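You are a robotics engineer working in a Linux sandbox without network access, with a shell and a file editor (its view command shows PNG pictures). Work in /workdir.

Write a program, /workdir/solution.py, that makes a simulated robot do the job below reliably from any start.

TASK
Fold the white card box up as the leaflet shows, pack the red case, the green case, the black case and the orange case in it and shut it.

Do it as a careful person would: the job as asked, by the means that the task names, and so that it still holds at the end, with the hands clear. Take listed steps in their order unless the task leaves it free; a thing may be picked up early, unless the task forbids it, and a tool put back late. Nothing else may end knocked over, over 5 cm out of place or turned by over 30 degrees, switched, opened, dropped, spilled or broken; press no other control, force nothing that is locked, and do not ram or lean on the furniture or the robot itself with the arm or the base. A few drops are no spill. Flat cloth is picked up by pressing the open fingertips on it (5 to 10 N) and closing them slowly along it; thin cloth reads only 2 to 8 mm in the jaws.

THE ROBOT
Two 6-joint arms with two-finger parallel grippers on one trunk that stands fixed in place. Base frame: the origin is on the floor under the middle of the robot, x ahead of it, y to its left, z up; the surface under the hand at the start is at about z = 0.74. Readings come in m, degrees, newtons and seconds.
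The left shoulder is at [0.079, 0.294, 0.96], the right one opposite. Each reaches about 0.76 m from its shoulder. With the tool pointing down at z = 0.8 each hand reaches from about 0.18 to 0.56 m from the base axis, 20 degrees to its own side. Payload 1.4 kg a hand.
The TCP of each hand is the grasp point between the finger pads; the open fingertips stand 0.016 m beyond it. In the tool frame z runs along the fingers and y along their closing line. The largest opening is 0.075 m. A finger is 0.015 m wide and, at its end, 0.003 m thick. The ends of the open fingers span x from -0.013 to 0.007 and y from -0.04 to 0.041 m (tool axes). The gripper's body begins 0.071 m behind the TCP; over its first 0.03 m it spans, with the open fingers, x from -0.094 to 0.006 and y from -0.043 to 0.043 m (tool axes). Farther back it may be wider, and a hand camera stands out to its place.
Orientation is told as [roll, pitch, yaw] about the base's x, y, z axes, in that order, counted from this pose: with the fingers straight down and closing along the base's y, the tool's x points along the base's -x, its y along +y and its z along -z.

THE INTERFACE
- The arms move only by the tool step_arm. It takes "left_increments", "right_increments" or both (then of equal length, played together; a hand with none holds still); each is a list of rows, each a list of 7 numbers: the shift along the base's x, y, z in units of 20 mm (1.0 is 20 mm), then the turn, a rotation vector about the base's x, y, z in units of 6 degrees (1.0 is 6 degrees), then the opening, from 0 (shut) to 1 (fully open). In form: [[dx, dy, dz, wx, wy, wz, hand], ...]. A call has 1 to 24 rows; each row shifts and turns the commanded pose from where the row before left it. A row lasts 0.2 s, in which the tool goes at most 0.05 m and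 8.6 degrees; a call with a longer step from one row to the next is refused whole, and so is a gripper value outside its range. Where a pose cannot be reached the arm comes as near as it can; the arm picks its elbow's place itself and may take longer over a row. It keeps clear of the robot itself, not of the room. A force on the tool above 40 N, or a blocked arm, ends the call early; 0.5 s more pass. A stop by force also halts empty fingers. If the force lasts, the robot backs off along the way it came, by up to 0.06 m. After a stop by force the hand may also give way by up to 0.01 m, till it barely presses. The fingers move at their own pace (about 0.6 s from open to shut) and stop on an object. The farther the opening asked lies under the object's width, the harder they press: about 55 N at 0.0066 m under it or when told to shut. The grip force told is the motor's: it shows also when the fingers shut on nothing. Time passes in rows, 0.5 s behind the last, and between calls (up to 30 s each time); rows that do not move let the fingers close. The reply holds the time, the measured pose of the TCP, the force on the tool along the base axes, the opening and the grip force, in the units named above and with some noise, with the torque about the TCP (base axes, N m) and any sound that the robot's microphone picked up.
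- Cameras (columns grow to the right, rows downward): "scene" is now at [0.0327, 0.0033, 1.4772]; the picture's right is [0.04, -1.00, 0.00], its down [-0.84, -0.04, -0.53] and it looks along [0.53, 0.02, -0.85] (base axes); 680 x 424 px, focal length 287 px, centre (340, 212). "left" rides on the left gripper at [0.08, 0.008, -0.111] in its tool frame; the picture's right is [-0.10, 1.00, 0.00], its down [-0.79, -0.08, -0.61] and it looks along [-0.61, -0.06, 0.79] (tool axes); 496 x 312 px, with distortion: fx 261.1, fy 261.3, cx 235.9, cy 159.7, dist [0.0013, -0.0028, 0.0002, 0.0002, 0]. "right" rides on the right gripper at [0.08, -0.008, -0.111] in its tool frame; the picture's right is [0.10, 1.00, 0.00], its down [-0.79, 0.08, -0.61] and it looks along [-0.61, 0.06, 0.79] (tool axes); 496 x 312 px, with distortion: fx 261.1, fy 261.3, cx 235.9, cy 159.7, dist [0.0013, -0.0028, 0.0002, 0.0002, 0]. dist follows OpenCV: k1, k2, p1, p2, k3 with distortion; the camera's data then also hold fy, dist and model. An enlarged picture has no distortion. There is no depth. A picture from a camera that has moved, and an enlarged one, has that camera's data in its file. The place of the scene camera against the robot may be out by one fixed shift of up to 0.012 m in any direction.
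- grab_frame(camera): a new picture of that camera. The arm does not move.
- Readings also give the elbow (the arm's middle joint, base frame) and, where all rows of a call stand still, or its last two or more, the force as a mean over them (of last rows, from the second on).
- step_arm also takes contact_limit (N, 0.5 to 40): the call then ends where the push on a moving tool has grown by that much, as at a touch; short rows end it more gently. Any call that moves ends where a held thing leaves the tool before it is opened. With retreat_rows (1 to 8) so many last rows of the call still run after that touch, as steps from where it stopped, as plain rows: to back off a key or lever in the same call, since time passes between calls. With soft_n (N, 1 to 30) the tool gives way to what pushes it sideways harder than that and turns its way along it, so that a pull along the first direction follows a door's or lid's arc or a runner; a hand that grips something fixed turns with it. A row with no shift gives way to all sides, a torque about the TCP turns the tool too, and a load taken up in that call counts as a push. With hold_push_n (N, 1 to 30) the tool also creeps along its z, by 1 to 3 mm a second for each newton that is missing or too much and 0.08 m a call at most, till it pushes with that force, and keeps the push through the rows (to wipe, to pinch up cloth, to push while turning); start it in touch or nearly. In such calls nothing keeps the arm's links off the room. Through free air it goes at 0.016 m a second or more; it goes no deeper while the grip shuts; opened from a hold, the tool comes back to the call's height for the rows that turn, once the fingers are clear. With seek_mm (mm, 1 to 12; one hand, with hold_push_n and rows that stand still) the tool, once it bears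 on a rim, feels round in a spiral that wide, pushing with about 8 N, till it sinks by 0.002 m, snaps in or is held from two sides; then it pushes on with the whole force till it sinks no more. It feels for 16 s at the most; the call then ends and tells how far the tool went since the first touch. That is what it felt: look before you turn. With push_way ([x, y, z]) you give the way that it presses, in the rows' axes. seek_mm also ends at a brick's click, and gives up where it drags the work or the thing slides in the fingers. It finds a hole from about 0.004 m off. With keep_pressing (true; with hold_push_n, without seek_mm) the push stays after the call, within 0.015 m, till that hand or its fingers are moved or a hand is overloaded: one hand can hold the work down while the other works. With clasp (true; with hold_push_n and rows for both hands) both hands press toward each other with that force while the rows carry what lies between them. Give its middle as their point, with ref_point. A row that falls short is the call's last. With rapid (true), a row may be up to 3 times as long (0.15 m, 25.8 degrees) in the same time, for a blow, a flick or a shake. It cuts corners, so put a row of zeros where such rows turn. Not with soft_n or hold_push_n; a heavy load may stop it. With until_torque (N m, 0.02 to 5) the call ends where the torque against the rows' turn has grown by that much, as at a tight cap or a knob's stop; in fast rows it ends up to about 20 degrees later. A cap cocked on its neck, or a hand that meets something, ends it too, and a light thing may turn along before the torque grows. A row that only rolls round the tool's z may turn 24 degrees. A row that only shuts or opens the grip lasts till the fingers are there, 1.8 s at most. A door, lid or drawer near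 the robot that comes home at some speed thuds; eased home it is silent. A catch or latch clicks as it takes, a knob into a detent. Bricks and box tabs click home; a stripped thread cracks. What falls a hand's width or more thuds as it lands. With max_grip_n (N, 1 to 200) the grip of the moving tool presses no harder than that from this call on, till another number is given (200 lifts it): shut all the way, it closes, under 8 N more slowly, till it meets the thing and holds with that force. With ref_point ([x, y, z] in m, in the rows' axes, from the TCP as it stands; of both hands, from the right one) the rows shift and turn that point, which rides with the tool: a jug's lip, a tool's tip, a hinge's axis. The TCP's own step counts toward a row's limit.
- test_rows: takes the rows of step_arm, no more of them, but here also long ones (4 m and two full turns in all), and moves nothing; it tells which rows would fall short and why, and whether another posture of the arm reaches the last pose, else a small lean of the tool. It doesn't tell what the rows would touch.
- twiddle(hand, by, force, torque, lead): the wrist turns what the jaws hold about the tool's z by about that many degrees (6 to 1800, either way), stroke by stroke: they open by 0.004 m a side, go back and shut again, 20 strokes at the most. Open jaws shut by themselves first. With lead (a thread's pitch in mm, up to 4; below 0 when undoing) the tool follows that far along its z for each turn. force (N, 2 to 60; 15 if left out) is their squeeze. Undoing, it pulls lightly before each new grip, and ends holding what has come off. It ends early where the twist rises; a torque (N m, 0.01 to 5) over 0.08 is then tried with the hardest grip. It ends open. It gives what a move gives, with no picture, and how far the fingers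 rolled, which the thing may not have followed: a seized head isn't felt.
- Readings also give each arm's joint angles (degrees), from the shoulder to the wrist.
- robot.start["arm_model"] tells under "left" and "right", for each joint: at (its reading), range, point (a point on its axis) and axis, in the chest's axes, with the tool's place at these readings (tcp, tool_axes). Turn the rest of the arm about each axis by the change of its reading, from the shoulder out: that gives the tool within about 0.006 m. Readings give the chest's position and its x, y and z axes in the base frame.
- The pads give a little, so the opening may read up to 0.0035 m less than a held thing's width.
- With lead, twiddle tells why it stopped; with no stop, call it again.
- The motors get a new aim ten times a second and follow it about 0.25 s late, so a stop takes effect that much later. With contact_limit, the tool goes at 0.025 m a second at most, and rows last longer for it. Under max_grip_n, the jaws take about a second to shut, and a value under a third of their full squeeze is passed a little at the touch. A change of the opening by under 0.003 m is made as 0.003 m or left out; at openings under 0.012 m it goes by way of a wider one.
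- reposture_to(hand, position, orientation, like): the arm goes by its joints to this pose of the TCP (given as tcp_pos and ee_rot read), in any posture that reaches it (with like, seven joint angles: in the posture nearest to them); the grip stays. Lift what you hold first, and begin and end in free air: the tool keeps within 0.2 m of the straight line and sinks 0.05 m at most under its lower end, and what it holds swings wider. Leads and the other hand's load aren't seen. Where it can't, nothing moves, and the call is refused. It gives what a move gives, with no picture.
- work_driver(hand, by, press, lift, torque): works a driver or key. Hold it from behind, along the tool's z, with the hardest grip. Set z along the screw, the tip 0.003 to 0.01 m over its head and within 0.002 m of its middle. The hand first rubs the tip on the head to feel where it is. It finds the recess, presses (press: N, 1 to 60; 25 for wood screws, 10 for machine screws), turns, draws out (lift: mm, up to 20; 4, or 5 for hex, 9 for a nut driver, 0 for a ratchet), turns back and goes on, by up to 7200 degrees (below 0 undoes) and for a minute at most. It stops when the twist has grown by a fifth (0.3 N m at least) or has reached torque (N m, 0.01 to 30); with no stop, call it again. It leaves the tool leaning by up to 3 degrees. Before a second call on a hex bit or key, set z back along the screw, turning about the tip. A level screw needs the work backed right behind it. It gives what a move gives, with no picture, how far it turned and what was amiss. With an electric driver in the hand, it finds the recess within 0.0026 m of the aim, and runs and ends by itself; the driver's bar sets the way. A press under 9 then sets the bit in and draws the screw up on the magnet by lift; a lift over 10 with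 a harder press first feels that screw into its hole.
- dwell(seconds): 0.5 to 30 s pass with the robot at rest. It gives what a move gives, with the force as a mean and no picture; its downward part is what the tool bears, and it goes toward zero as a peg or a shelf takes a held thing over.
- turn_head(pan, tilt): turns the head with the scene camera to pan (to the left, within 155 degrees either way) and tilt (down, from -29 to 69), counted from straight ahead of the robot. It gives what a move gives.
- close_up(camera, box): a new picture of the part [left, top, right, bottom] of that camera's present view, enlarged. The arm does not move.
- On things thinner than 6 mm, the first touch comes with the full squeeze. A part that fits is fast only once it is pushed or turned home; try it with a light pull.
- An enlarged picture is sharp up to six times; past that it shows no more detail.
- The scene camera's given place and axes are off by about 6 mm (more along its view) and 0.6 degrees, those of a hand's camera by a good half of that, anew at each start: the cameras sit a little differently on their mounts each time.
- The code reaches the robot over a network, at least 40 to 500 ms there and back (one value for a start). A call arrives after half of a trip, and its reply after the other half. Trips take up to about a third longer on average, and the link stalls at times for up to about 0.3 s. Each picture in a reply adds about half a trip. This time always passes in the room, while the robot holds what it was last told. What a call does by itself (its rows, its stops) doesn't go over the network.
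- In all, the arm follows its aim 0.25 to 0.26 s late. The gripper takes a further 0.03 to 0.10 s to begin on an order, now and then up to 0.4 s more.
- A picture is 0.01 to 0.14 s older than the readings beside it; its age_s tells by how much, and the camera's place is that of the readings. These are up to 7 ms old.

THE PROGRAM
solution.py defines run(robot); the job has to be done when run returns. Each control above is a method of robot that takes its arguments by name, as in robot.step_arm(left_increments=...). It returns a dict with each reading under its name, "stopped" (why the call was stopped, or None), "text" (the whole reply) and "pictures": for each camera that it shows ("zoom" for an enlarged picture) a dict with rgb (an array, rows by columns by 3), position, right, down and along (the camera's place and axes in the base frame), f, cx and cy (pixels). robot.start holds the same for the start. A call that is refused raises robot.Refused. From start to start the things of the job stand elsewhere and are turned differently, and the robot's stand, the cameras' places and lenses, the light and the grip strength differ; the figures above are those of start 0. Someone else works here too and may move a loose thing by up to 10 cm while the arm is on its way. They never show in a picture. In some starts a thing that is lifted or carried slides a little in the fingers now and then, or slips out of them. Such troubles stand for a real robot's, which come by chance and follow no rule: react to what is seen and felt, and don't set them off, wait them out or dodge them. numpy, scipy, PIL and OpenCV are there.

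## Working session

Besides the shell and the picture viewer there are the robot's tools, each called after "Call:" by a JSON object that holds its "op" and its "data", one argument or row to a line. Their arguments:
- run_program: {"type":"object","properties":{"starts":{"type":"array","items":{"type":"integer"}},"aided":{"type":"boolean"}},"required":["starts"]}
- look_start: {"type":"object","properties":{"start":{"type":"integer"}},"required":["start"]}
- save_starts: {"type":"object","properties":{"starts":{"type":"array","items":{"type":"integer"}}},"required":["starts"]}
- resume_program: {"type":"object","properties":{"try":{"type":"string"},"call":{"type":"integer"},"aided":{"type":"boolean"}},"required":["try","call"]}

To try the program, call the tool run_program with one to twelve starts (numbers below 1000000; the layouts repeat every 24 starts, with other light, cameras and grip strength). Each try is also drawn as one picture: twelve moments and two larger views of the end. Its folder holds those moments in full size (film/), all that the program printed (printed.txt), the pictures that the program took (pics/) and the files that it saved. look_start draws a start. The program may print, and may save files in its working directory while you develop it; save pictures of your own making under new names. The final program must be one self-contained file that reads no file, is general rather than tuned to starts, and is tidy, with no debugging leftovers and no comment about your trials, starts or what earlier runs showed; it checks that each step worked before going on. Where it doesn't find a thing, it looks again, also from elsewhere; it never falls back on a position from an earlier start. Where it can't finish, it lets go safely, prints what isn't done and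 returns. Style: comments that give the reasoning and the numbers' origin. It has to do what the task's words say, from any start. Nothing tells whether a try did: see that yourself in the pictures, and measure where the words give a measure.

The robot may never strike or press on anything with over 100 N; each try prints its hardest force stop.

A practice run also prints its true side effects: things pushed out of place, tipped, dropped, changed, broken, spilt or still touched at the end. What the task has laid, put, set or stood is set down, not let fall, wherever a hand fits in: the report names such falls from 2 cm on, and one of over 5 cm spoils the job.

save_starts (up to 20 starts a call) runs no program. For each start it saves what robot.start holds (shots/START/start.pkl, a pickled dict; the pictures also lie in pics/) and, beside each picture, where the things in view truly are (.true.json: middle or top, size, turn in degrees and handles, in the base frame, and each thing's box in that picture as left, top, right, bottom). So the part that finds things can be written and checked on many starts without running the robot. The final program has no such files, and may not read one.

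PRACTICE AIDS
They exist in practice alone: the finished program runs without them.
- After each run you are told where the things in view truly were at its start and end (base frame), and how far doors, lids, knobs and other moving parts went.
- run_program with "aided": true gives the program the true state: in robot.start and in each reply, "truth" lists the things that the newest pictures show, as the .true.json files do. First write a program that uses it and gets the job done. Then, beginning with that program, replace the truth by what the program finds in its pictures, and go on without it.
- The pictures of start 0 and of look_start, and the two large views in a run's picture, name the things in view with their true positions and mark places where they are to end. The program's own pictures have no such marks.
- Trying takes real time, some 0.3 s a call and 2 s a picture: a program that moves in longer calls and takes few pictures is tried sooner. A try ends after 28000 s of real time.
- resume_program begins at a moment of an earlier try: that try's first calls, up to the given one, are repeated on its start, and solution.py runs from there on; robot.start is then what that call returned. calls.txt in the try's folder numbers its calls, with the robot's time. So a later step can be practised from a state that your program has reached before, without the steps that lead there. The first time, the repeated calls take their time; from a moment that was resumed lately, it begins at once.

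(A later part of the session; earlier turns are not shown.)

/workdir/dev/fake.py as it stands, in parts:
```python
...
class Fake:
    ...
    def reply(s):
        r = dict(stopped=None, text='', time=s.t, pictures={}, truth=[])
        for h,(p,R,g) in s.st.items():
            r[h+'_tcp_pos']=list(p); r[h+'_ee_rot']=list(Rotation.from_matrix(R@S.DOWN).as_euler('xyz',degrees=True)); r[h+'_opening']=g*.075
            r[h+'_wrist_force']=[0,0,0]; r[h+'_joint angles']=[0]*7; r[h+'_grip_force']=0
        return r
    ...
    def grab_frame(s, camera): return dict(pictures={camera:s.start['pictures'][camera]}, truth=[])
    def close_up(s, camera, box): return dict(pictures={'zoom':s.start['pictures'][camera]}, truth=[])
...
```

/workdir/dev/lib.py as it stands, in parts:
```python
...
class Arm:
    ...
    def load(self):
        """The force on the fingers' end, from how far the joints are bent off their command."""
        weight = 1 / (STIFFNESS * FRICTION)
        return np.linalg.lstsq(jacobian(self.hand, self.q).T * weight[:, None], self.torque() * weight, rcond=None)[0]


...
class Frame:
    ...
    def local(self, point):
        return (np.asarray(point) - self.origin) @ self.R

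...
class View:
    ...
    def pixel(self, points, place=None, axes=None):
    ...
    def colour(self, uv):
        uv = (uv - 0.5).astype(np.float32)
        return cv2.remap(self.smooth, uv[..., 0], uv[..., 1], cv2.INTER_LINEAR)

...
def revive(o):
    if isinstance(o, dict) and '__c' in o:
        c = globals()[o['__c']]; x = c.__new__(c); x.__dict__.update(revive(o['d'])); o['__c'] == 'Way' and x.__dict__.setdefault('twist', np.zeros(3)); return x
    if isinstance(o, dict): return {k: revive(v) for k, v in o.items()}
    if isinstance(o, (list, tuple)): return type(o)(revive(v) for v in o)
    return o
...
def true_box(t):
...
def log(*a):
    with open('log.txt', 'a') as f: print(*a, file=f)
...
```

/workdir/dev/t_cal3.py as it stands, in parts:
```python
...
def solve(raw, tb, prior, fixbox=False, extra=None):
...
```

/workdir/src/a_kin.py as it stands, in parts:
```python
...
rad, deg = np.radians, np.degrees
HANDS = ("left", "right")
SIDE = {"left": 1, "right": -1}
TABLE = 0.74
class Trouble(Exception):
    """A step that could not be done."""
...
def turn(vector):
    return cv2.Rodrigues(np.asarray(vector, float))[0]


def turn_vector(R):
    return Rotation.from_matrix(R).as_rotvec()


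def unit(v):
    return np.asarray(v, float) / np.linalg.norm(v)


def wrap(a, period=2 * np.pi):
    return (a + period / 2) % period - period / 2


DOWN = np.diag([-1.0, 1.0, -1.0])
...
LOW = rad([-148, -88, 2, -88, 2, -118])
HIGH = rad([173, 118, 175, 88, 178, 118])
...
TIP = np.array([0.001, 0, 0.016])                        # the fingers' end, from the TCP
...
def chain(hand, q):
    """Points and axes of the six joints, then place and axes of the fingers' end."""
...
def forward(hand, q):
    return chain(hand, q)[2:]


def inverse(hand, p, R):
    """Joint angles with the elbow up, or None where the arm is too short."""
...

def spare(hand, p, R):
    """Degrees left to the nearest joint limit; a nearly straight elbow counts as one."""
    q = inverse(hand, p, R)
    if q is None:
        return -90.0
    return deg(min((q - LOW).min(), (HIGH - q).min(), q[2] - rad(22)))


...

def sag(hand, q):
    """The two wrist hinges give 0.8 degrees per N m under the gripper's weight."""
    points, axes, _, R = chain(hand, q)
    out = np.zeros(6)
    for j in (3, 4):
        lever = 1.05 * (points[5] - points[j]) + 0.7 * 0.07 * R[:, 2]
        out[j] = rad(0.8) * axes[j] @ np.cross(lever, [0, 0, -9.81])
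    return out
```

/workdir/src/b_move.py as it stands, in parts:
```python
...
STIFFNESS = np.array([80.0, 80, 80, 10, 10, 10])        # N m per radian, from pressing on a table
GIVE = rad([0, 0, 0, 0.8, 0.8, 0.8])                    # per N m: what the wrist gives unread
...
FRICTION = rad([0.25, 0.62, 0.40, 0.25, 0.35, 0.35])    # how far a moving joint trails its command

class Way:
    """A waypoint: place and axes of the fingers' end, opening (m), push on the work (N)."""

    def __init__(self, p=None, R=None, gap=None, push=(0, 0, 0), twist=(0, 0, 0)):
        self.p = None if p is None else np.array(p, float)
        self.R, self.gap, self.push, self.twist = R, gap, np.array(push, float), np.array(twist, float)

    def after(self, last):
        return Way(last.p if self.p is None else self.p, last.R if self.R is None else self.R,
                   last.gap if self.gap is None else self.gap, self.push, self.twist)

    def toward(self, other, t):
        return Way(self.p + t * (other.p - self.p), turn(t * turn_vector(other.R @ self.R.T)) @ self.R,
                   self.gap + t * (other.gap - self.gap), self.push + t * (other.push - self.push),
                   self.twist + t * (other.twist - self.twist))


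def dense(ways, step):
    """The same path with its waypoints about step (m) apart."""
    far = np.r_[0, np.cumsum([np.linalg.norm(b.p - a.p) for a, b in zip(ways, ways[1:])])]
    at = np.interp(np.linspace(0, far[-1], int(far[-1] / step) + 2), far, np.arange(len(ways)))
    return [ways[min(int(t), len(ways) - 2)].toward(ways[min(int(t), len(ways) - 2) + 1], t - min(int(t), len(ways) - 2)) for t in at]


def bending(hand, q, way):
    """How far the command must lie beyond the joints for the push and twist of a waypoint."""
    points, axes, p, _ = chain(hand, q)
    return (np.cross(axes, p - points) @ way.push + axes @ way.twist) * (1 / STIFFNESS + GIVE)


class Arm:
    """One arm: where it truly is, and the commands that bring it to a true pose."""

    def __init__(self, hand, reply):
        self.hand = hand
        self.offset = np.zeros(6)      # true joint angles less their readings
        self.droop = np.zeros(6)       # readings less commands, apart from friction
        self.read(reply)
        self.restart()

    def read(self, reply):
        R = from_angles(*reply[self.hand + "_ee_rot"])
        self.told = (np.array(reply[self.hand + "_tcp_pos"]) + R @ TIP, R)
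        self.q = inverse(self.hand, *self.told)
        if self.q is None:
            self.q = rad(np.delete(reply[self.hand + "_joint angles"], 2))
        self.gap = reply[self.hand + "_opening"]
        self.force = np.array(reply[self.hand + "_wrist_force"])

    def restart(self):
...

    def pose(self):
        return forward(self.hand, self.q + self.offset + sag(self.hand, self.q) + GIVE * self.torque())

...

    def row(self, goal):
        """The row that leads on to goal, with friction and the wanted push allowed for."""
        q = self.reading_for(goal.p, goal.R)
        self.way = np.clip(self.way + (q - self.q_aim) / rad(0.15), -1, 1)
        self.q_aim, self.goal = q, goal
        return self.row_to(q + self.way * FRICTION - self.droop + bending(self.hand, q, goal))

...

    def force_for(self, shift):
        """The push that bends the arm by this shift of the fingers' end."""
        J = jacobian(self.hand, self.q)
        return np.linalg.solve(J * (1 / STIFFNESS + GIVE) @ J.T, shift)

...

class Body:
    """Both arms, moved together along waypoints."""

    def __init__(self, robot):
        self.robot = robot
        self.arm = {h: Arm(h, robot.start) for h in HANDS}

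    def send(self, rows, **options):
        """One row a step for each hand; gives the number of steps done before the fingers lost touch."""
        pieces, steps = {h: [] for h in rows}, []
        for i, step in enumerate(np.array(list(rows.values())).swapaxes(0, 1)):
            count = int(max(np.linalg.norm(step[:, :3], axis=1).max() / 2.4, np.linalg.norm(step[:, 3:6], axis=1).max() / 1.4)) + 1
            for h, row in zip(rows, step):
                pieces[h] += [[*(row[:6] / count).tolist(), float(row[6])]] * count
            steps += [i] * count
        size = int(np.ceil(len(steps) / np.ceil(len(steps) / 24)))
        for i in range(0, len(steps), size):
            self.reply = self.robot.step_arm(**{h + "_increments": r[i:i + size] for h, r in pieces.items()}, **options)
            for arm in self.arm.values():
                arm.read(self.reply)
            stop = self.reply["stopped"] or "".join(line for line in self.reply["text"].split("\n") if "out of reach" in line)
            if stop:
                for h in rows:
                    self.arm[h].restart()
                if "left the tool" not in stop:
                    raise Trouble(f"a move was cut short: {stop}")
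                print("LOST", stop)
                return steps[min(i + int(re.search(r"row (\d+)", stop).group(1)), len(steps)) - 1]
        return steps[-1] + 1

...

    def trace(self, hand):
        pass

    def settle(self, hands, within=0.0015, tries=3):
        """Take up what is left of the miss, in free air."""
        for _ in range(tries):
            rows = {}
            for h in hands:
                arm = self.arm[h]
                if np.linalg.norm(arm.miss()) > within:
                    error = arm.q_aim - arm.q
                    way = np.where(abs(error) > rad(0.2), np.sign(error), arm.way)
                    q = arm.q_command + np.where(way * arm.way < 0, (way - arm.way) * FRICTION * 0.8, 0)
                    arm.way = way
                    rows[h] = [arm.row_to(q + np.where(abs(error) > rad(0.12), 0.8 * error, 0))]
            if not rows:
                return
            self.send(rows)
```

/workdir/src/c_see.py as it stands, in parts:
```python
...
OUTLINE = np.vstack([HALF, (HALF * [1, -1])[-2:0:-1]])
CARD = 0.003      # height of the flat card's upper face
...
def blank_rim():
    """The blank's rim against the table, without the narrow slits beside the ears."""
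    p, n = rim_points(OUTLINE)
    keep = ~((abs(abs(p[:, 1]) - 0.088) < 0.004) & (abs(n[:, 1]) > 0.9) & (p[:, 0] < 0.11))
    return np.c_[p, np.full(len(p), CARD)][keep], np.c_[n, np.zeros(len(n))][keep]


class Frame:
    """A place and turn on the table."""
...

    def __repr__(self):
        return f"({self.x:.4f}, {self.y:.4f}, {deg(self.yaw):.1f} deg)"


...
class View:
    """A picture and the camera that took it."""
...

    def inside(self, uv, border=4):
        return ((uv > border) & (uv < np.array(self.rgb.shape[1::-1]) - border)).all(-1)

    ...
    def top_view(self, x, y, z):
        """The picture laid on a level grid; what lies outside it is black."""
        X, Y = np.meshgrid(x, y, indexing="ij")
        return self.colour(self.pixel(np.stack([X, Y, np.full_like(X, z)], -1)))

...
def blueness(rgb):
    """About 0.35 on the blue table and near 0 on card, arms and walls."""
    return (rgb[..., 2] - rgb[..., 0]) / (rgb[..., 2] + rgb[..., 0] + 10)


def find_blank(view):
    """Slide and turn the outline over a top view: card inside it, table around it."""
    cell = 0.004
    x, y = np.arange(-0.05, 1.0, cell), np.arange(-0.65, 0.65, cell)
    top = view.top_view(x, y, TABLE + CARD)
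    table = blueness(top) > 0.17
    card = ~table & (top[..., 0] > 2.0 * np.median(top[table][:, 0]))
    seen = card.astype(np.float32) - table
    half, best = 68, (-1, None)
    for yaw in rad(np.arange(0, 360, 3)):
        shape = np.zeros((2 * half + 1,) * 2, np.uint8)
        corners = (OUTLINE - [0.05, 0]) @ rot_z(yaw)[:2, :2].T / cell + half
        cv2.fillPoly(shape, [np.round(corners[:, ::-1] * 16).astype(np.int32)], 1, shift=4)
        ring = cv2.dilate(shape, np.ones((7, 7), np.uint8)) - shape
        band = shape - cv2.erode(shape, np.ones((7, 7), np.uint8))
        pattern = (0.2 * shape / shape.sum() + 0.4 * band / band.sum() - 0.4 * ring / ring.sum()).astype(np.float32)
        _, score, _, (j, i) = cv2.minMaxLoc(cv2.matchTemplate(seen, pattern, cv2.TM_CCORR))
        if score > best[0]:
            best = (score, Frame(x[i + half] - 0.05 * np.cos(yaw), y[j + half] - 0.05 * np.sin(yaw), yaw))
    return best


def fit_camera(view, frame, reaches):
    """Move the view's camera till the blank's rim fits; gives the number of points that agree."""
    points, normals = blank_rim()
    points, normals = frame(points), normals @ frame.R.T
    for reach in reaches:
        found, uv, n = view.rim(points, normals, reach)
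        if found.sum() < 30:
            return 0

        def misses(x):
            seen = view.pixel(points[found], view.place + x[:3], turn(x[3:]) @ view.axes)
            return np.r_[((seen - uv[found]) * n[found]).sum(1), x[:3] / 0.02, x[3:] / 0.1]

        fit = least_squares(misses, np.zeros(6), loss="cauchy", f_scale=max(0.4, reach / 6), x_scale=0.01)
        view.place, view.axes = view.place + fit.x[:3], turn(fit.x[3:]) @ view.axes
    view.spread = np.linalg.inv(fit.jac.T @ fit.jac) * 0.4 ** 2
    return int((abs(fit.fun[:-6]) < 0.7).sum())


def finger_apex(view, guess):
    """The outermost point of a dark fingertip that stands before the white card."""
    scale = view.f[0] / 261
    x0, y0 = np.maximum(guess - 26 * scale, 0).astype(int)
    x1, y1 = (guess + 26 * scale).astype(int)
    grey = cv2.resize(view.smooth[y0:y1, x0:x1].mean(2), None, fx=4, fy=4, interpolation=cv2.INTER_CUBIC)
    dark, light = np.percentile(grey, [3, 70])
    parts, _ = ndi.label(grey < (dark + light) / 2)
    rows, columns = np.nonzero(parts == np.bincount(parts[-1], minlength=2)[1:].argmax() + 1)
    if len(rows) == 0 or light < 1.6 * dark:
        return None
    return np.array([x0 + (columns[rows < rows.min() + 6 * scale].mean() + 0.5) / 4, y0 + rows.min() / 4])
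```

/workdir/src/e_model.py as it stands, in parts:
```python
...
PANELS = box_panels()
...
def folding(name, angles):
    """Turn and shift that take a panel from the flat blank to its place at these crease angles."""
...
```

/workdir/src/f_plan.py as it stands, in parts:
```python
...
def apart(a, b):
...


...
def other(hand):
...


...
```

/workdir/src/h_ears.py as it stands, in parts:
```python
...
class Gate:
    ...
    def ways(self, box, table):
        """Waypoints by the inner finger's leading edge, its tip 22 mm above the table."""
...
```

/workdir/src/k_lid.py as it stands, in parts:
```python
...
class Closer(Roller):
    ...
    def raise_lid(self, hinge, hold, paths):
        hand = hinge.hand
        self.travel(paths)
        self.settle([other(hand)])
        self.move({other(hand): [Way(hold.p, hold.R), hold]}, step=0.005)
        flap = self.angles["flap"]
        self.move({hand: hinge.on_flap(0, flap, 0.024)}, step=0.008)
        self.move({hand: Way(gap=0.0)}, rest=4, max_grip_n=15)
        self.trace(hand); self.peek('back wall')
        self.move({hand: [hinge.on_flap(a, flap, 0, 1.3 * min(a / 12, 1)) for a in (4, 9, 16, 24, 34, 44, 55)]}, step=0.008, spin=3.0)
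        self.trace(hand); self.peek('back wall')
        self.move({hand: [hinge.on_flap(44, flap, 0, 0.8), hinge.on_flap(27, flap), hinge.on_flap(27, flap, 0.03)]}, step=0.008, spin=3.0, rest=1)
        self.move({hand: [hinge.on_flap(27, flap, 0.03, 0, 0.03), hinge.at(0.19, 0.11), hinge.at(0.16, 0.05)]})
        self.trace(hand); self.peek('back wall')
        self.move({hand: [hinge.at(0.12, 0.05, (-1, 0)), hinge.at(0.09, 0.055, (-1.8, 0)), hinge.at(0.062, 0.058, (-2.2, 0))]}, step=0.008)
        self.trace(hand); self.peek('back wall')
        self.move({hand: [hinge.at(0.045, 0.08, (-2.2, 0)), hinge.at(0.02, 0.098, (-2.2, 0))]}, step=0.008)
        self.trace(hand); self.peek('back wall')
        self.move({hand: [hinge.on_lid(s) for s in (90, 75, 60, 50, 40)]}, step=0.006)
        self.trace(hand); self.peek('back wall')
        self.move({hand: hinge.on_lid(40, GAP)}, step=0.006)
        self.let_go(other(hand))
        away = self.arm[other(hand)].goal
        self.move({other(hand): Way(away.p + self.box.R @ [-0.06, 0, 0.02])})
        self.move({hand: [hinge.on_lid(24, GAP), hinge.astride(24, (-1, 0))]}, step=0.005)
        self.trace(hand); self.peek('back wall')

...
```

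View /workdir/pics/m.png

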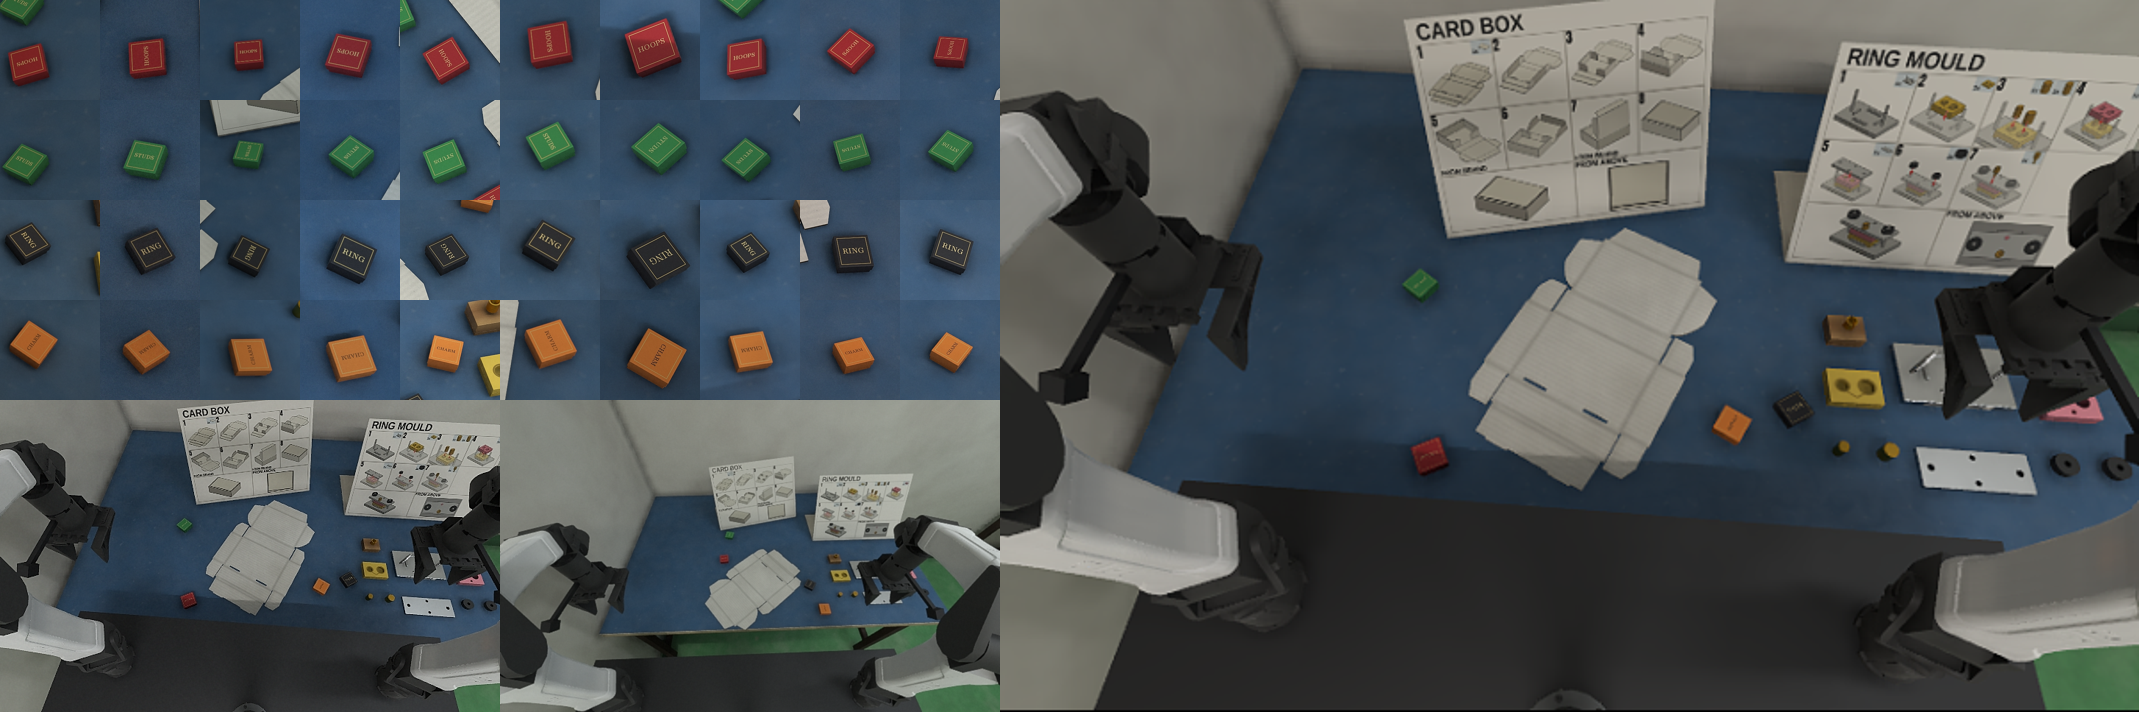

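```bash
cd /workdir; cat > dev/t_col.py <<'EOF'
import sys; sys.path.insert(0,'/workdir/dev')
from lib import *
from collections import defaultdict
D=defaultdict(list)
for s in (0,1,2,3,4,5,6,7,9,10):
    d=revive(pickle.load(open(f'/workdir/runs/084_start{s}/full.pkl','rb'))); v=d['view']; tb=true_box(d['truth'])[0]; b=d['box']
    g=np.stack(np.meshgrid(np.linspace(-1,1,7),np.linspace(-1,1,7),[0.]),-1).reshape(1,-1,3)
    card=np.median(v.colour(v.pixel(b(g*.04+[0,0,.003])))[0],0)
    def col(p,r): 
        c=np.median(v.colour(v.pixel(b(tb.local(p))+g*r))[0],0)/card; return c
    D['card'].append(card); D['table'].append(col(tb(0,0,0)*[0,0,1]+[.45,.43,0],.01))
    for o in d['truth']:
        if 'centre' in o and 'box' not in o['name'] and 'size' in o: D[o['name']].append(col(np.r_[o['centre'][:2],o['foot_top_z'][1]],min(o['size'][:2])*.33))
for k,a in D.items():
    a=np.array(a); print(f'{k:20s}',len(a),a.mean(0),a.std(0), 'min',a.min(0),'max',a.max(0))
EOF
python3 dev/t_col.py
```

```text
card                 10 [166.93 166.37 158.22] [14.88 15.5  16.77] min [148.01 145.94 134.58] max [195.89 196.28 185.78]
table                10 [0.29 0.41 0.57] [0.02 0.01 0.02] min [0.26 0.4  0.55] max [0.31 0.44 0.59]
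red case             10 [0.74 0.27 0.28] [0.06 0.02 0.02] min [0.57 0.21 0.22] max [0.78 0.29 0.29]
green case           10 [0.33 0.65 0.41] [0.01 0.01 0.01] min [0.31 0.63 0.38] max [0.35 0.68 0.42]
black case           10 [0.28 0.28 0.28] [0.02 0.02 0.02] min [0.22 0.22 0.23] max [0.3  0.31 0.31]
orange case          10 [1.03 0.62 0.31] [0.03 0.02 0.01] min [0.97 0.59 0.29] max [1.09 0.64 0.33]
pressure plate       10 [1.02 1.05 1.1 ] [0.07 0.07 0.08] min [0.92 0.96 1.01] max [1.19 1.22 1.29]
stout brass core     10 [0.8  0.67 0.39] [0.04 0.03 0.05] min [0.73 0.63 0.34] max [0.86 0.72 0.47]
slim brass core      10 [0.71 0.62 0.41] [0.05 0.03 0.04] min [0.63 0.57 0.32] max [0.81 0.69 0.5 ]
thumb nut            10 [0.31 0.34 0.38] [0.02 0.03 0.05] min [0.28 0.29 0.31] max [0.35 0.4  0.48]
yellow mould half    10 [0.97 0.84 0.38] [0.03 0.03 0.02] min [0.93 0.81 0.35] max [1.04 0.9  0.41]
mould clamp          10 [0.28 0.33 0.39] [0.12 0.17 0.24] min [0.17 0.17 0.18] max [0.52 0.59 0.7 ]
pink mould half      3 [0.21 0.21 0.21] [0.03 0.03 0.03] min [0.16 0.17 0.16] max [0.23 0.23 0.24]
brass sprue bush     8 [0.5  0.42 0.25] [0.04 0.02 0.06] min [0.44 0.38 0.18] max [0.56 0.44 0.37]
bush block           6 [0.55 0.41 0.27] [0.02 0.01 0.01] min [0.52 0.4  0.26] max [0.58 0.43 0.28]
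```

```bash
cd /workdir; cp -r src src_ctx7; python3 - <<'EOF'
import re
def sub(f, a, b, n=1):
    s=open(f).read(); assert a in s, (f, a); open(f,'w').write(s.replace(a,b) if n==0 else s.replace(a,b,n))
def cut(f, a, b, new=''):
    s=open(f).read(); i=s.index(a); k=s.index(b,i) if b else len(s); open(f,'w').write(s[:i]+new+s[k:])
cut('src/a_kin.py','def spare(','def sag(')
f='src/b_move.py'
cut(f,'class Way:','def dense(','''class Way:
    """A waypoint: place and axes of the fingers' end, opening (m), push on the work (N)."""

    def __init__(self, p=None, R=None, gap=None, push=(0, 0, 0)):
        self.p = None if p is None else np.array(p, float)
        self.R, self.gap, self.push = R, gap, np.array(push, float)

    def after(self, last):
        return Way(last.p if self.p is None else self.p, last.R if self.R is None else self.R,
                   last.gap if self.gap is None else self.gap, self.push)

    def toward(self, other, t):
        return Way(self.p + t * (other.p - self.p), turn(t * turn_vector(other.R @ self.R.T)) @ self.R,
                   self.gap + t * (other.gap - self.gap), self.push + t * (other.push - self.push))

    def moved(self, *shift):
        return Way(self.p + np.ravel(shift), self.R, self.gap)


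''')
cut(f,'def dense(','class Arm:','''def dense(ways, step):
    """The same path with its waypoints about step (m) apart."""
    far = np.r_[0, np.cumsum([np.linalg.norm(b.p - a.p) for a, b in zip(ways, ways[1:])])]
    at = np.interp(np.linspace(0, far[-1], int(far[-1] / step) + 2), far, np.arange(len(ways)))
    return [ways[i].toward(ways[i + 1], t - i) for t, i in zip(at, np.minimum(at.astype(int), len(ways) - 2))]


def bending(hand, q, push):
    """How far the command must lie beyond the joints for this push."""
    points, axes, p, _ = chain(hand, q)
    return np.cross(axes, p - points) @ push * (1 / STIFFNESS + GIVE)


''')
sub(f,"""        self.droop =""","""        self.shift = np.zeros(3)       # true place of the arm's foot less the nominal one
        self.droop =""")
sub(f,"""        self.force = np.array(reply[self.hand + "_wrist_force"])
""","""        self.force = np.array(reply[self.hand + "_wrist_force"])  #dev
""")
cut(f,'    def pose(self):','    def row(self','''    def true(self, q):
        p, R = forward(self.hand, q + self.offset)
        return p + self.shift, R

    def joints(self, p, R):
        q = inverse(self.hand, p - self.shift, R)
        return None if q is None else q - self.offset

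    def spare(self, p, R):
        """Degrees left to the nearest joint limit; a nearly straight elbow counts as one."""
        q = self.joints(p, R)
        return -90.0 if q is None else deg(min((q - LOW).min(), (HIGH - q).min(), q[2] - rad(22)))

    def pose(self):
        torque = STIFFNESS * (self.q - self.q_command - self.droop + self.way * FRICTION)
        return self.true(self.q + sag(self.hand, self.q) + GIVE * torque)

    def reading_for(self, p, R):
        if self.spare(p, R) < -3:
            raise Trouble(f"the {self.hand} hand can't reach {np.round(p, 3)}")
        q = self.joints(p, R)
        return q - sag(self.hand, q + self.offset)

''')
sub(f,"bending(self.hand, q, goal))","bending(self.hand, q, goal.push))")
cut(f,'    def force_for(','class Body:','\n')
sub(f,'                print("LOST", stop)\n','                log("LOST", stop)  #dev\n')
sub(f,"            self.trace(hand)\n            more","            self.trace(hand, 2)  #dev\n            more")
cut(f,'    def trace(self, hand):','    def settle(')

f='src/c_see.py'
cut(f,'def find_blank(','def fit_camera(')
sub(f,'''    def __repr__(self):
        return f"({self.x:.4f}, {self.y:.4f}, {deg(self.yaw):.1f} deg)"
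''','''    def toward(self, other, t):
        return Frame(self.x + t * (other.x - self.x), self.y + t * (other.y - self.y), self.yaw + t * wrap(other.yaw - self.yaw))

    def distance(self, other):
        """Shift and turn in one measure: how far points 0.12 m from the origin go at most."""
        return np.hypot(other.x - self.x, other.y - self.y) + 0.12 * abs(wrap(other.yaw - self.yaw))

    def __repr__(self):  #dev
        return f"({self.x:.4f}, {self.y:.4f}, {deg(self.yaw):.1f})"  #dev
''')
sub(f,'''    def inside(self''','''    def ground(self, points, z):
        """Where the rays through these points meet a level plane."""
        rays = np.asarray(points) - self.place
        return self.place + rays * ((z - self.place[2]) / rays[..., 2:])

    def inside(self''')
cut(f,'def fit_camera(','def finger_apex(','''def fit_rim(view, frame, reaches):
    """Move the view's camera till the blank's rim fits; gives the number of points that agree."""
    points, normals = blank_rim()
    points, normals = frame(points), normals @ frame.R.T
    for reach in reaches:
        found, uv, n = view.rim(points, normals, reach)
        if found.sum() < 30:
            return 0

        def misses(x):
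            seen = view.pixel(points[found], view.place + x[:3], turn(x[3:]) @ view.axes)
            return np.r_[((seen - uv[found]) * n[found]).sum(1), x[:3] / 0.02, x[3:] / 0.1]

        fit = least_squares(misses, np.zeros(6), loss="cauchy", f_scale=max(0.4, reach / 6), x_scale=0.01)
        view.place, view.axes = view.place + fit.x[:3], turn(fit.x[3:]) @ view.axes
    view.spread = np.linalg.inv(fit.jac.T @ fit.jac) * 0.4 ** 2
    return int((abs(fit.fun[:-6]) < 0.7).sum())


def fit_camera(view, frame):
    """The view with its camera where the blank shows it to be, or None. A hand may be turned by
    6 degrees against its reading, so the fit starts from several sides."""
    best = (80, None)
    for nudge in rad([(0, 0, 0), (4, 0, 0), (-4, 0, 0), (0, 4, 0), (0, -4, 0), (0, 0, 6), (0, 0, -6)]):
        trial = copy(view)
        trial.axes = view.axes @ turn(nudge)
        count = fit_rim(trial, frame, (24, 14, 8, 4, 3))
        if count > best[0] and np.linalg.norm(trial.place - view.place) < 0.045:
            best = (count, trial)
        if best[0] > 140:
            break
    log('  rim', best[0])  #dev
    return best[1]


''')
EOF
git mv 2>/dev/null; rm src/d_cal.py; mv src/e_model.py src/d_model.py
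cat > src/e_sight.py <<'EOF'


# ---------------------------------------------------------------- seeing the box

def facets(name):
    """Corners, middles, outward normals and kinds (1 white, 2 brown cut edge) of a flat panel's facets."""
    outline, up = PANELS[name][3], np.array([0, 0, CARD / 2])
    creases = [PANELS[n][1:3] for n in PANELS if n != "floor" and name in (n, PANELS[n][0])]
    found = [(outline + s * up, s * unit(up), 1) for s in (1, -1)]
    for a, b in zip(outline, np.roll(outline, -1, 0)):
        normal = unit(np.cross(b - a, up))
        creased = any(abs((a - middle) @ out) + abs((b - middle) @ out) < 0.001 for middle, out in creases)
        found.append((np.array([a + up, b + up, b - up, a - up]), normal * np.sign(normal @ (a - outline.mean(0))), 2 - creased))
    corners, normals, kinds = zip(*found)
    starts = np.cumsum([0] + [len(c) for c in corners])
    return np.vstack(corners), starts, np.array([c.mean(0) for c in corners]), np.array(normals), kinds


FACETS = {name: facets(name) for name in PANELS}


def draw_box(shape, eye, to_pixel, box, angles):
    """Paint the facets that face the eye, the lowest first, which is near enough from above."""
    canvas, found = np.zeros(shape, np.uint8), []
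    for name, (corners, starts, middles, normals, kinds) in FACETS.items():
        R, t = folding(name, angles)
        middles, uv = middles @ R.T + t, np.round(to_pixel(box(corners @ R.T + t)) * 16).astype(np.int32)
        for i in np.nonzero(((box.local(eye) - middles) * (normals @ R.T)).sum(1) > 0)[0]:
            found.append((middles[i, 2], uv[starts[i]:starts[i + 1]], kinds[i]))
    for _, uv, kind in sorted(found, key=lambda facet: facet[0]):
        cv2.fillConvexPoly(canvas, uv, kind, shift=4)
    return canvas


def grown(mask, pixels):
    return cv2.dilate(mask.astype(np.uint8), cv2.getStructuringElement(cv2.MORPH_ELLIPSE, (2 * pixels + 1,) * 2))


def search_box(view, angles):
    """Slide and turn the box's outline over a top view: card inside it, table around it."""
    cell, half = 0.004, 72
    x, y = np.arange(-0.1, 1.0, cell), np.arange(-0.7, 0.7, cell)
    top = view.top_view(x, y, TABLE + CARD)
    table = blueness(top) > 0.17
    seen = (~table & (top[..., 0] > 2.0 * np.median(top[table][:, 0]))).astype(np.float32) - table
    best = (-1, None)
    for yaw in rad(np.arange(0, 360, 3)):
        box = Frame(0.42, 0, yaw)
        shape = draw_box((2 * half + 1,) * 2, view.place,
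                         lambda p: (view.ground(p, TABLE + CARD) - box.origin)[:, 1::-1] / cell + half, box, angles) > 0
        ring, band = grown(shape, 3) * ~shape, grown(~shape, 3) * shape
        pattern = (0.2 * shape / shape.sum() + 0.4 * band / band.sum() - 0.4 * ring / ring.sum()).astype(np.float32)
        _, score, _, (j, i) = cv2.minMaxLoc(cv2.matchTemplate(seen, pattern, cv2.TM_CCORR))
        if score > best[0]:
            best = (score, Frame(x[i + half], y[j + half], yaw))
    return best[1]


def align(difference, x, steps, blurs):
    """Gauss-Newton steps that shrink a blurred difference between a drawing and a picture.

    A number that changes nothing in the drawing keeps its value.
    """
    def blurred(x, blur):
        layers = cv2.resize(difference(x).astype(np.float32), None, fx=0.5, fy=0.5, interpolation=cv2.INTER_AREA)
        return cv2.GaussianBlur(layers, (0, 0), blur).ravel()

    for blur in blurs:
        moves = np.diag(steps) * blur * 0.7
        J = np.array([blurred(x + d, blur) - blurred(x - d, blur) for d in moves]) / 2
        x = x - np.clip(np.linalg.solve(J @ J.T + 0.3 * np.eye(len(x)), J @ blurred(x, blur)), -3, 3) @ moves
    return x


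class Sight:
    """A picture sorted into table, white card and brown cut edges, and the box that explains it."""

    def __init__(self, view):
        self.view, blue, red = view, blueness(view.smooth), view.smooth[..., 0]
        table, card = np.median(blue[blue > 0.2]), np.median(blue[red > np.percentile(red, 92)])
        self.table = np.clip((blue - card) / (table - card) * 3 - 1, 0, 1) * (view.smooth[..., 2] > view.smooth[..., 1])
        warm = cv2.GaussianBlur(np.maximum(card - blue, 0), (0, 0), 1)
        thin = cv2.morphologyEx(warm, cv2.MORPH_TOPHAT, cv2.getStructuringElement(cv2.MORPH_ELLIPSE, (11, 11)))
        self.brown = np.clip(thin / 0.1, 0, 1)
        bright = np.clip(red / np.median(red[blue > 0.2]) - 1.3, 0, 1)
        self.white = bright * (1 - self.table) * np.clip(1.5 - abs(blue - card) / 0.1, 0, 1)

    def drawing(self, box, angles):
        return draw_box(self.table.shape, self.view.place, lambda p: self.view.pixel(p) - 0.5, box, angles)

    def score(self, box, angles):
        kinds = self.drawing(box, angles)
        return (self.white - self.table)[kinds == 1].sum() + (4 * self.brown - self.table)[kinds == 2].sum()

    def misfit(self, box, angles):
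        """Table inside the outline and card just outside it, in pixels for each pixel of its length."""
        shape = self.drawing(box, angles) > 0
        inside, around = grown(~shape, 2) == 0, grown(shape, 12) > grown(shape, 2)
        length = max((grown(shape, 1) > shape).sum(), 1)
        return self.table[inside].sum() / length, self.white[around].sum() / length

    def refine(self, box, angles, free, blurs):
        # Other things say nothing about the outline, and a cut edge doesn't look brown beside the table.
        known = np.clip(self.table + self.white + self.brown, 0, 1)
        inland = 1.5 * (1 - cv2.dilate(self.table, np.ones((7, 7))))

        def difference(x):
            kinds = self.drawing(Frame(*x[:3]), {**angles, **dict(zip(free, x[3:]))})
            return np.dstack([known * ((kinds == 0) - self.table), inland * ((kinds == 2) - self.brown)])

        x = align(difference, np.r_[box.x, box.y, box.yaw, [angles.get(name, 0) for name in free]],
                  [0.001, 0.001, 0.008] + [2.0] * len(free), blurs)
        return Frame(*x[:3]), {**angles, **dict(zip(free, np.maximum(x[3:], 0)))}

    def fit(self, box, guesses, free):
        """Place and angles, from the best of these guesses at the angles."""
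        for blurs in ((5, 5, 3), (3, 2, 2)):
            angles = max(guesses, key=lambda guess: self.score(box, guess))
            box, angles = self.refine(box, angles, free if blurs[0] < 5 else [], blurs)
        return self.refine(box, angles, free, (2, 1, 1, 1))


# ---------------------------------------------------------------- seeing the cases
# Colours as shares of red, green and blue, once the picture is balanced on the table's colour.

CASE, CASE_HEIGHT = 0.038, 0.018
TABLE_COLOUR = np.array([0.29, 0.41, 0.57])
SHARES = {"red": (0.58, 0.21, 0.21), "green": (0.24, 0.47, 0.29), "black": (0.335, 0.335, 0.33), "orange": (0.53, 0.315, 0.155)}
CASE_CORNERS = np.array(list(product((-CASE / 2, CASE / 2), (-CASE / 2, CASE / 2), (0, CASE_HEIGHT))))


def likeness(rgb, name):
    """From 0 to 1, how much each pixel looks like this case."""
    table = (blueness(rgb) > 0.2) & (rgb[..., 2] > rgb[..., 1])
    rgb = rgb / np.median(rgb[table], axis=0) * TABLE_COLOUR
    total = rgb.sum(-1) + 1e-3
    off = np.linalg.norm(rgb / total[..., None] - SHARES[name], axis=-1)
    return np.clip(2.2 - off / 0.035, 0, 1) * (np.clip((1.35 - total) / 0.25, 0, 1) if name == "black" else 1)


def search_case(view, name):
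    """The middle of the likeliest patch of this colour and of a case's size, or None."""
    cell = 0.002
    x, y = np.arange(0.12, 0.9, cell), np.arange(-0.54, 0.54, cell)
    like = likeness(view.top_view(x, y, TABLE + 0.012), name)
    radius = np.hypot(*np.mgrid[-18:19, -18:19]) * cell
    disc, ring = radius < 0.018, (radius > 0.03) & (radius < 0.036)
    match = cv2.filter2D(like.astype(np.float32), -1, disc / disc.sum() - 1.2 * ring / ring.sum())
    _, score, _, (j, i) = cv2.minMaxLoc(match)
    log('   ', name, round(score, 2), round(x[i], 3), round(y[j], 3))  #dev
    return Frame(x[i], y[j], 0) if score > 0.3 else None


def fit_case(view, name, guess, base=0.0):
    """The place and turn of a case that stands base above the table, or None if it isn't there."""
    def drawing(x):
        hull = cv2.convexHull(np.round((view.pixel(Frame(*x)(CASE_CORNERS + [0, 0, base])) - 0.5) * 16).astype(np.int32))
        return cv2.fillConvexPoly(np.zeros(view.rgb.shape[:2], np.uint8), hull, 1, shift=4)

    # The gold print is filled in, and what lies over 25 mm from the expected outline is left out.
    size = np.linalg.norm(view.pixel(guess(0.001, 0, 0)) - view.pixel(guess(0, 0.001, 0))) / np.sqrt(2)
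    x = np.array([guess.x, guess.y, guess.yaw])
    like = likeness(view.smooth, name) * grown(drawing(x), int(25 * size))
    parts, count = ndi.label(ndi.binary_fill_holes(cv2.morphologyEx(like, cv2.MORPH_CLOSE, np.ones((int(3 * size) | 1,) * 2)) > 0.5))
    if count == 0:
        return None
    patch = (parts == np.argmax(ndi.sum(drawing(x), parts, range(1, count + 1))) + 1).astype(np.float32)
    x = align(lambda x: drawing(x) - patch, x, [0.001, 0.001, 1e-6], (6, 6, 4))
    x[2] = min(rad(np.arange(0, 90, 10)), key=lambda yaw: abs(drawing([*x[:2], yaw]) - patch).sum())
    x = align(lambda x: drawing(x) - patch, x, [0.001, 0.001, 0.04], (3, 2, 1, 1))
    wrong = abs(drawing(x) - patch).sum() / max(drawing(x).sum(), 1)
    log('    fit', name, Frame(*x), round(wrong, 2))  #dev
    return Frame(*x) if wrong < 0.3 and drawing(x).any() else None


# ---------------------------------------------------------------- seeing what else is there

class Surroundings:
    """Where the table is bare or holds only the box and the cases, and what stands on the rest."""

    CELL = 0.005

    def __init__(self, view, box, angles, cases):
        x, y = np.arange(0.05, 0.95, self.CELL), np.arange(-0.62, 0.62, self.CELL)
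        self.corner = np.array([x[0], y[0]])

        def cell(points):
            return (view.ground(points, TABLE)[:, :2] - self.corner)[:, ::-1] / self.CELL

        top = view.top_view(x, y, TABLE)
        table = (blueness(top) > 0.15) & (top[..., 2] > top[..., 1])
        ours = draw_box(table.shape, view.place, cell, box, angles)
        for case in cases:
            cv2.circle(ours, tuple(cell(case(0, 0, 0.009)[None])[0].round().astype(int).tolist()), 6, 1, -1)
        parts, _ = ndi.label(table)
        table = parts == np.bincount(parts[parts > 0]).argmax()
        bare = table | (grown(ours, 2) > 0)
        self.front = x[np.argmax(table[:, abs(y) < 0.4].mean(1) > 0.25)]
        bare[x < self.front + 0.015] = True
        taken = cv2.morphologyEx(1 - bare.astype(np.uint8), cv2.MORPH_OPEN, np.ones((2, 2))) > 0
        self.free = ndi.distance_transform_edt(~taken) * self.CELL
        # A thing can be no taller than its picture allows: the point above its rim must be taken too.
        rim = np.argwhere((taken & (grown(~taken, 1) > 0))[::2, ::2] | (taken & (grown(~taken, 1) > 0))[1::2, 1::2][:, :] if False else taken & (grown(~taken, 1) > 0))[::2] * self.CELL + self.corner
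        points = np.vstack([np.c_[rim, np.full(len(rim), TABLE + z)] for z in (0.008, 0.03, 0.055, 0.08, 0.11)])
        self.points = points[(self.clearance(view.ground(points, TABLE)) < 0.004) & (abs(points[:, 1]) < 0.5) & (points[:, 0] < 0.82)]

    def clearance(self, points):
        i, j = ((np.atleast_2d(points)[:, :2] - self.corner) / self.CELL).T
        return ndi.map_coordinates(self.free, [i, j], order=1)
EOF
python3 - <<'EOF'
f='/workdir/src/e_sight.py'; s=open(f).read()
i=s.index("        rim = np.argwhere("); k=s.index("\n",i)
s=s[:i]+"        rim = np.argwhere(taken & (grown(~taken, 1) > 0))[::2] * self.CELL + self.corner"+s[k:]
open(f,'w').write(s)
EOF
cat > src/f_eyes.py <<'EOF'


# ---------------------------------------------------------------- cameras and their calibration

APEX = np.array([[0.006, 0.0385, -0.0005], [0.006, -0.0385, -0.0005]])   # open fingertips in a hand picture


class Eyes(Body):
    """The body with its cameras."""

    def __init__(self, robot):
        super().__init__(robot)
        self.mount = {}
        for h in HANDS:
            view, (p, R) = View(robot.start["pictures"][h]), self.arm[h].told
            self.mount[h] = ((view.place - p) @ R, R.T @ view.axes)
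        self.scene_error = np.zeros(6)
        self.overview = View(robot.start["pictures"]["scene"])

    def look(self, camera, box=None):
        """A new picture, or an enlarged part of one, with its camera where it truly is."""
        if box is None:
            view = View(self.robot.grab_frame(camera=camera)["pictures"][camera])
        else:
            view = View(self.robot.close_up(camera=camera, box=[int(b) for b in box])["pictures"]["zoom"])
        if camera == "scene":
            view.place, view.axes = view.place + self.scene_error[:3], turn(self.scene_error[3:]) @ view.axes
            if box is None:
                self.overview = view
        else:
            p, R = self.arm[camera].pose()
            view.place, view.axes = p + R @ self.mount[camera][0], R @ self.mount[camera][1]
        return view

    def look_at(self, points, border=6):
        """An enlarged scene picture that holds these points."""
        uv = self.overview.pixel(np.atleast_2d(points))
        size = np.array(self.overview.rgb.shape[1::-1])
        middle, half = (uv.min(0) + uv.max(0)) / 2, (uv.max(0) - uv.min(0)) / 2 + border
        half = size * np.clip((half / size).max(), 1 / 12, 0.5)
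        middle = np.clip(middle, half, size - half)
        return self.look("scene", np.r_[middle - half, middle + half])

    def see_fingertips(self, hand, view, blank):
        """The directions to both open fingertips in a hand's camera, if they stand before white card."""
        expected = (APEX - self.mount[hand][0]) @ self.mount[hand][1]
        behind = blank.local(view.ground(view.place + expected @ view.axes.T, TABLE))
        if min(cv2.pointPolygonTest(OUTLINE.astype(np.float32), tuple(p[:2]), True) for p in behind) < 0.015:
            return None
        view = self.look(hand, (140, 100, 340, 225))
        expected = expected[:, :2] / expected[:, 2:]
        found = [finger_apex(view, uv) for uv in expected * view.f + view.centre]
        if any(uv is None for uv in found):
            return None
        found = (np.array(found) - view.centre) / view.f
        return found if abs(np.diff(found - expected, axis=0)).max() < 0.03 else None

    def solve_calibration(self, shots, tips, blank):
        """Joint offsets, arm feet and camera mounts that fit the views of the blank; gives its true place."""
        def model(h, x):
            """The offsets turn a hand by degrees, yet at mid-reach its fingertips lie within
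            millimetres of their reading: the arm's foot is shifted to match."""
            q = inverse(h, np.array([0.35, 0.3 * SIDE[h], 0.85]), DOWN)
            (a, A), (b, B) = forward(h, q), forward(h, q + x[:6])
            return x[:6], x[6:9] + (a - A @ TIP) - (b - B @ TIP), self.mount[h][0] + x[9:12], turn(x[12:]) @ self.mount[h][1]

        def misses(x):
            box, out = Frame(*x[30:]), []
            models = {h: model(h, part) for h, part in zip(HANDS, x[:30].reshape(2, 15))}
            for h, q, place, axes, weight in shots:
                offset, shift, eye, eye_axes = models[h]
                p, R = forward(h, q + offset + sag(h, q))
                out.append(weight @ np.r_[p + shift + R @ eye - box(place), turn_vector(R @ eye_axes @ (box.R @ axes).T)])
            for h in HANDS:
                if tips[h]:
                    d = (APEX - models[h][2]) @ models[h][3]
                    out.append((d[:, :2] / d[:, 2:] - np.median(tips[h], axis=0)).ravel() / 0.002)
            return np.r_[np.concatenate(out), x[:30] / np.tile(usual, 2)]

        # The usual sizes of these errors, in radians and metres.
        usual = np.r_[rad([0.4, 0.4, 0.4, 2.5, 2.5, 2.5]), 0.002, 0.002, 0.002, 0.0025, 0.0025, 0.004, np.full(3, 0.005)]
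        fit = least_squares(misses, np.r_[np.zeros(30), blank.x, blank.y, blank.yaw], loss="soft_l1", f_scale=2, x_scale=0.01)
        sizes = np.linalg.norm(fit.fun[:6 * len(shots)].reshape(-1, 6), axis=1)
        log('cal', sizes, {h: len(t) for h, t in tips.items()})  #dev
        if sizes.max() > 9 and len(shots) > 6:
            return self.solve_calibration(shots[:sizes.argmax()] + shots[sizes.argmax() + 1:], tips, blank)
        for h, part in zip(HANDS, fit.x[:30].reshape(2, 15)):
            arm = self.arm[h]
            arm.offset, arm.shift, *self.mount[h] = model(h, part)
            arm.goal = Way(*arm.pose(), arm.goal.gap)
            log('  ', deg(arm.offset), arm.shift * 1000, part[9:12] * 1000)  #dev
        return Frame(*fit.x[30:])


def shot_weight(hand, q, view):
    """How surely a view fixes its camera's pose, with the play of the joints allowed for."""
    points, axes, _, _ = chain(hand, q)
    play = np.c_[np.cross(axes, view.place - points), axes].T * rad([0.15, 0.08, 0.08, 0.1, 0.1, 0.1])
    return np.linalg.cholesky(np.linalg.inv(view.spread + play @ play.T + np.diag([3e-4] * 3 + [1e-3] * 3) ** 2)).T
EOF
git status 2>/dev/null | head -1; mv src/f_plan.py src/g_plan.py; mv src/g_fold.py src/h_fold.py; mv src/h_ears.py src/i_ears.py; mv src/i_carry.py src/j_carry.py; mv src/j_wall.py src/k_wall.py; mv src/k_lid.py src/l_lid.py; ls src
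```

```text
a_kin.py
b_move.py
c_see.py
d_model.py
e_sight.py
f_eyes.py
g_plan.py
h_fold.py
i_ears.py
j_carry.py
k_wall.py
l_lid.py
x0.py
x1.py
x2.py
z_dev.py
```

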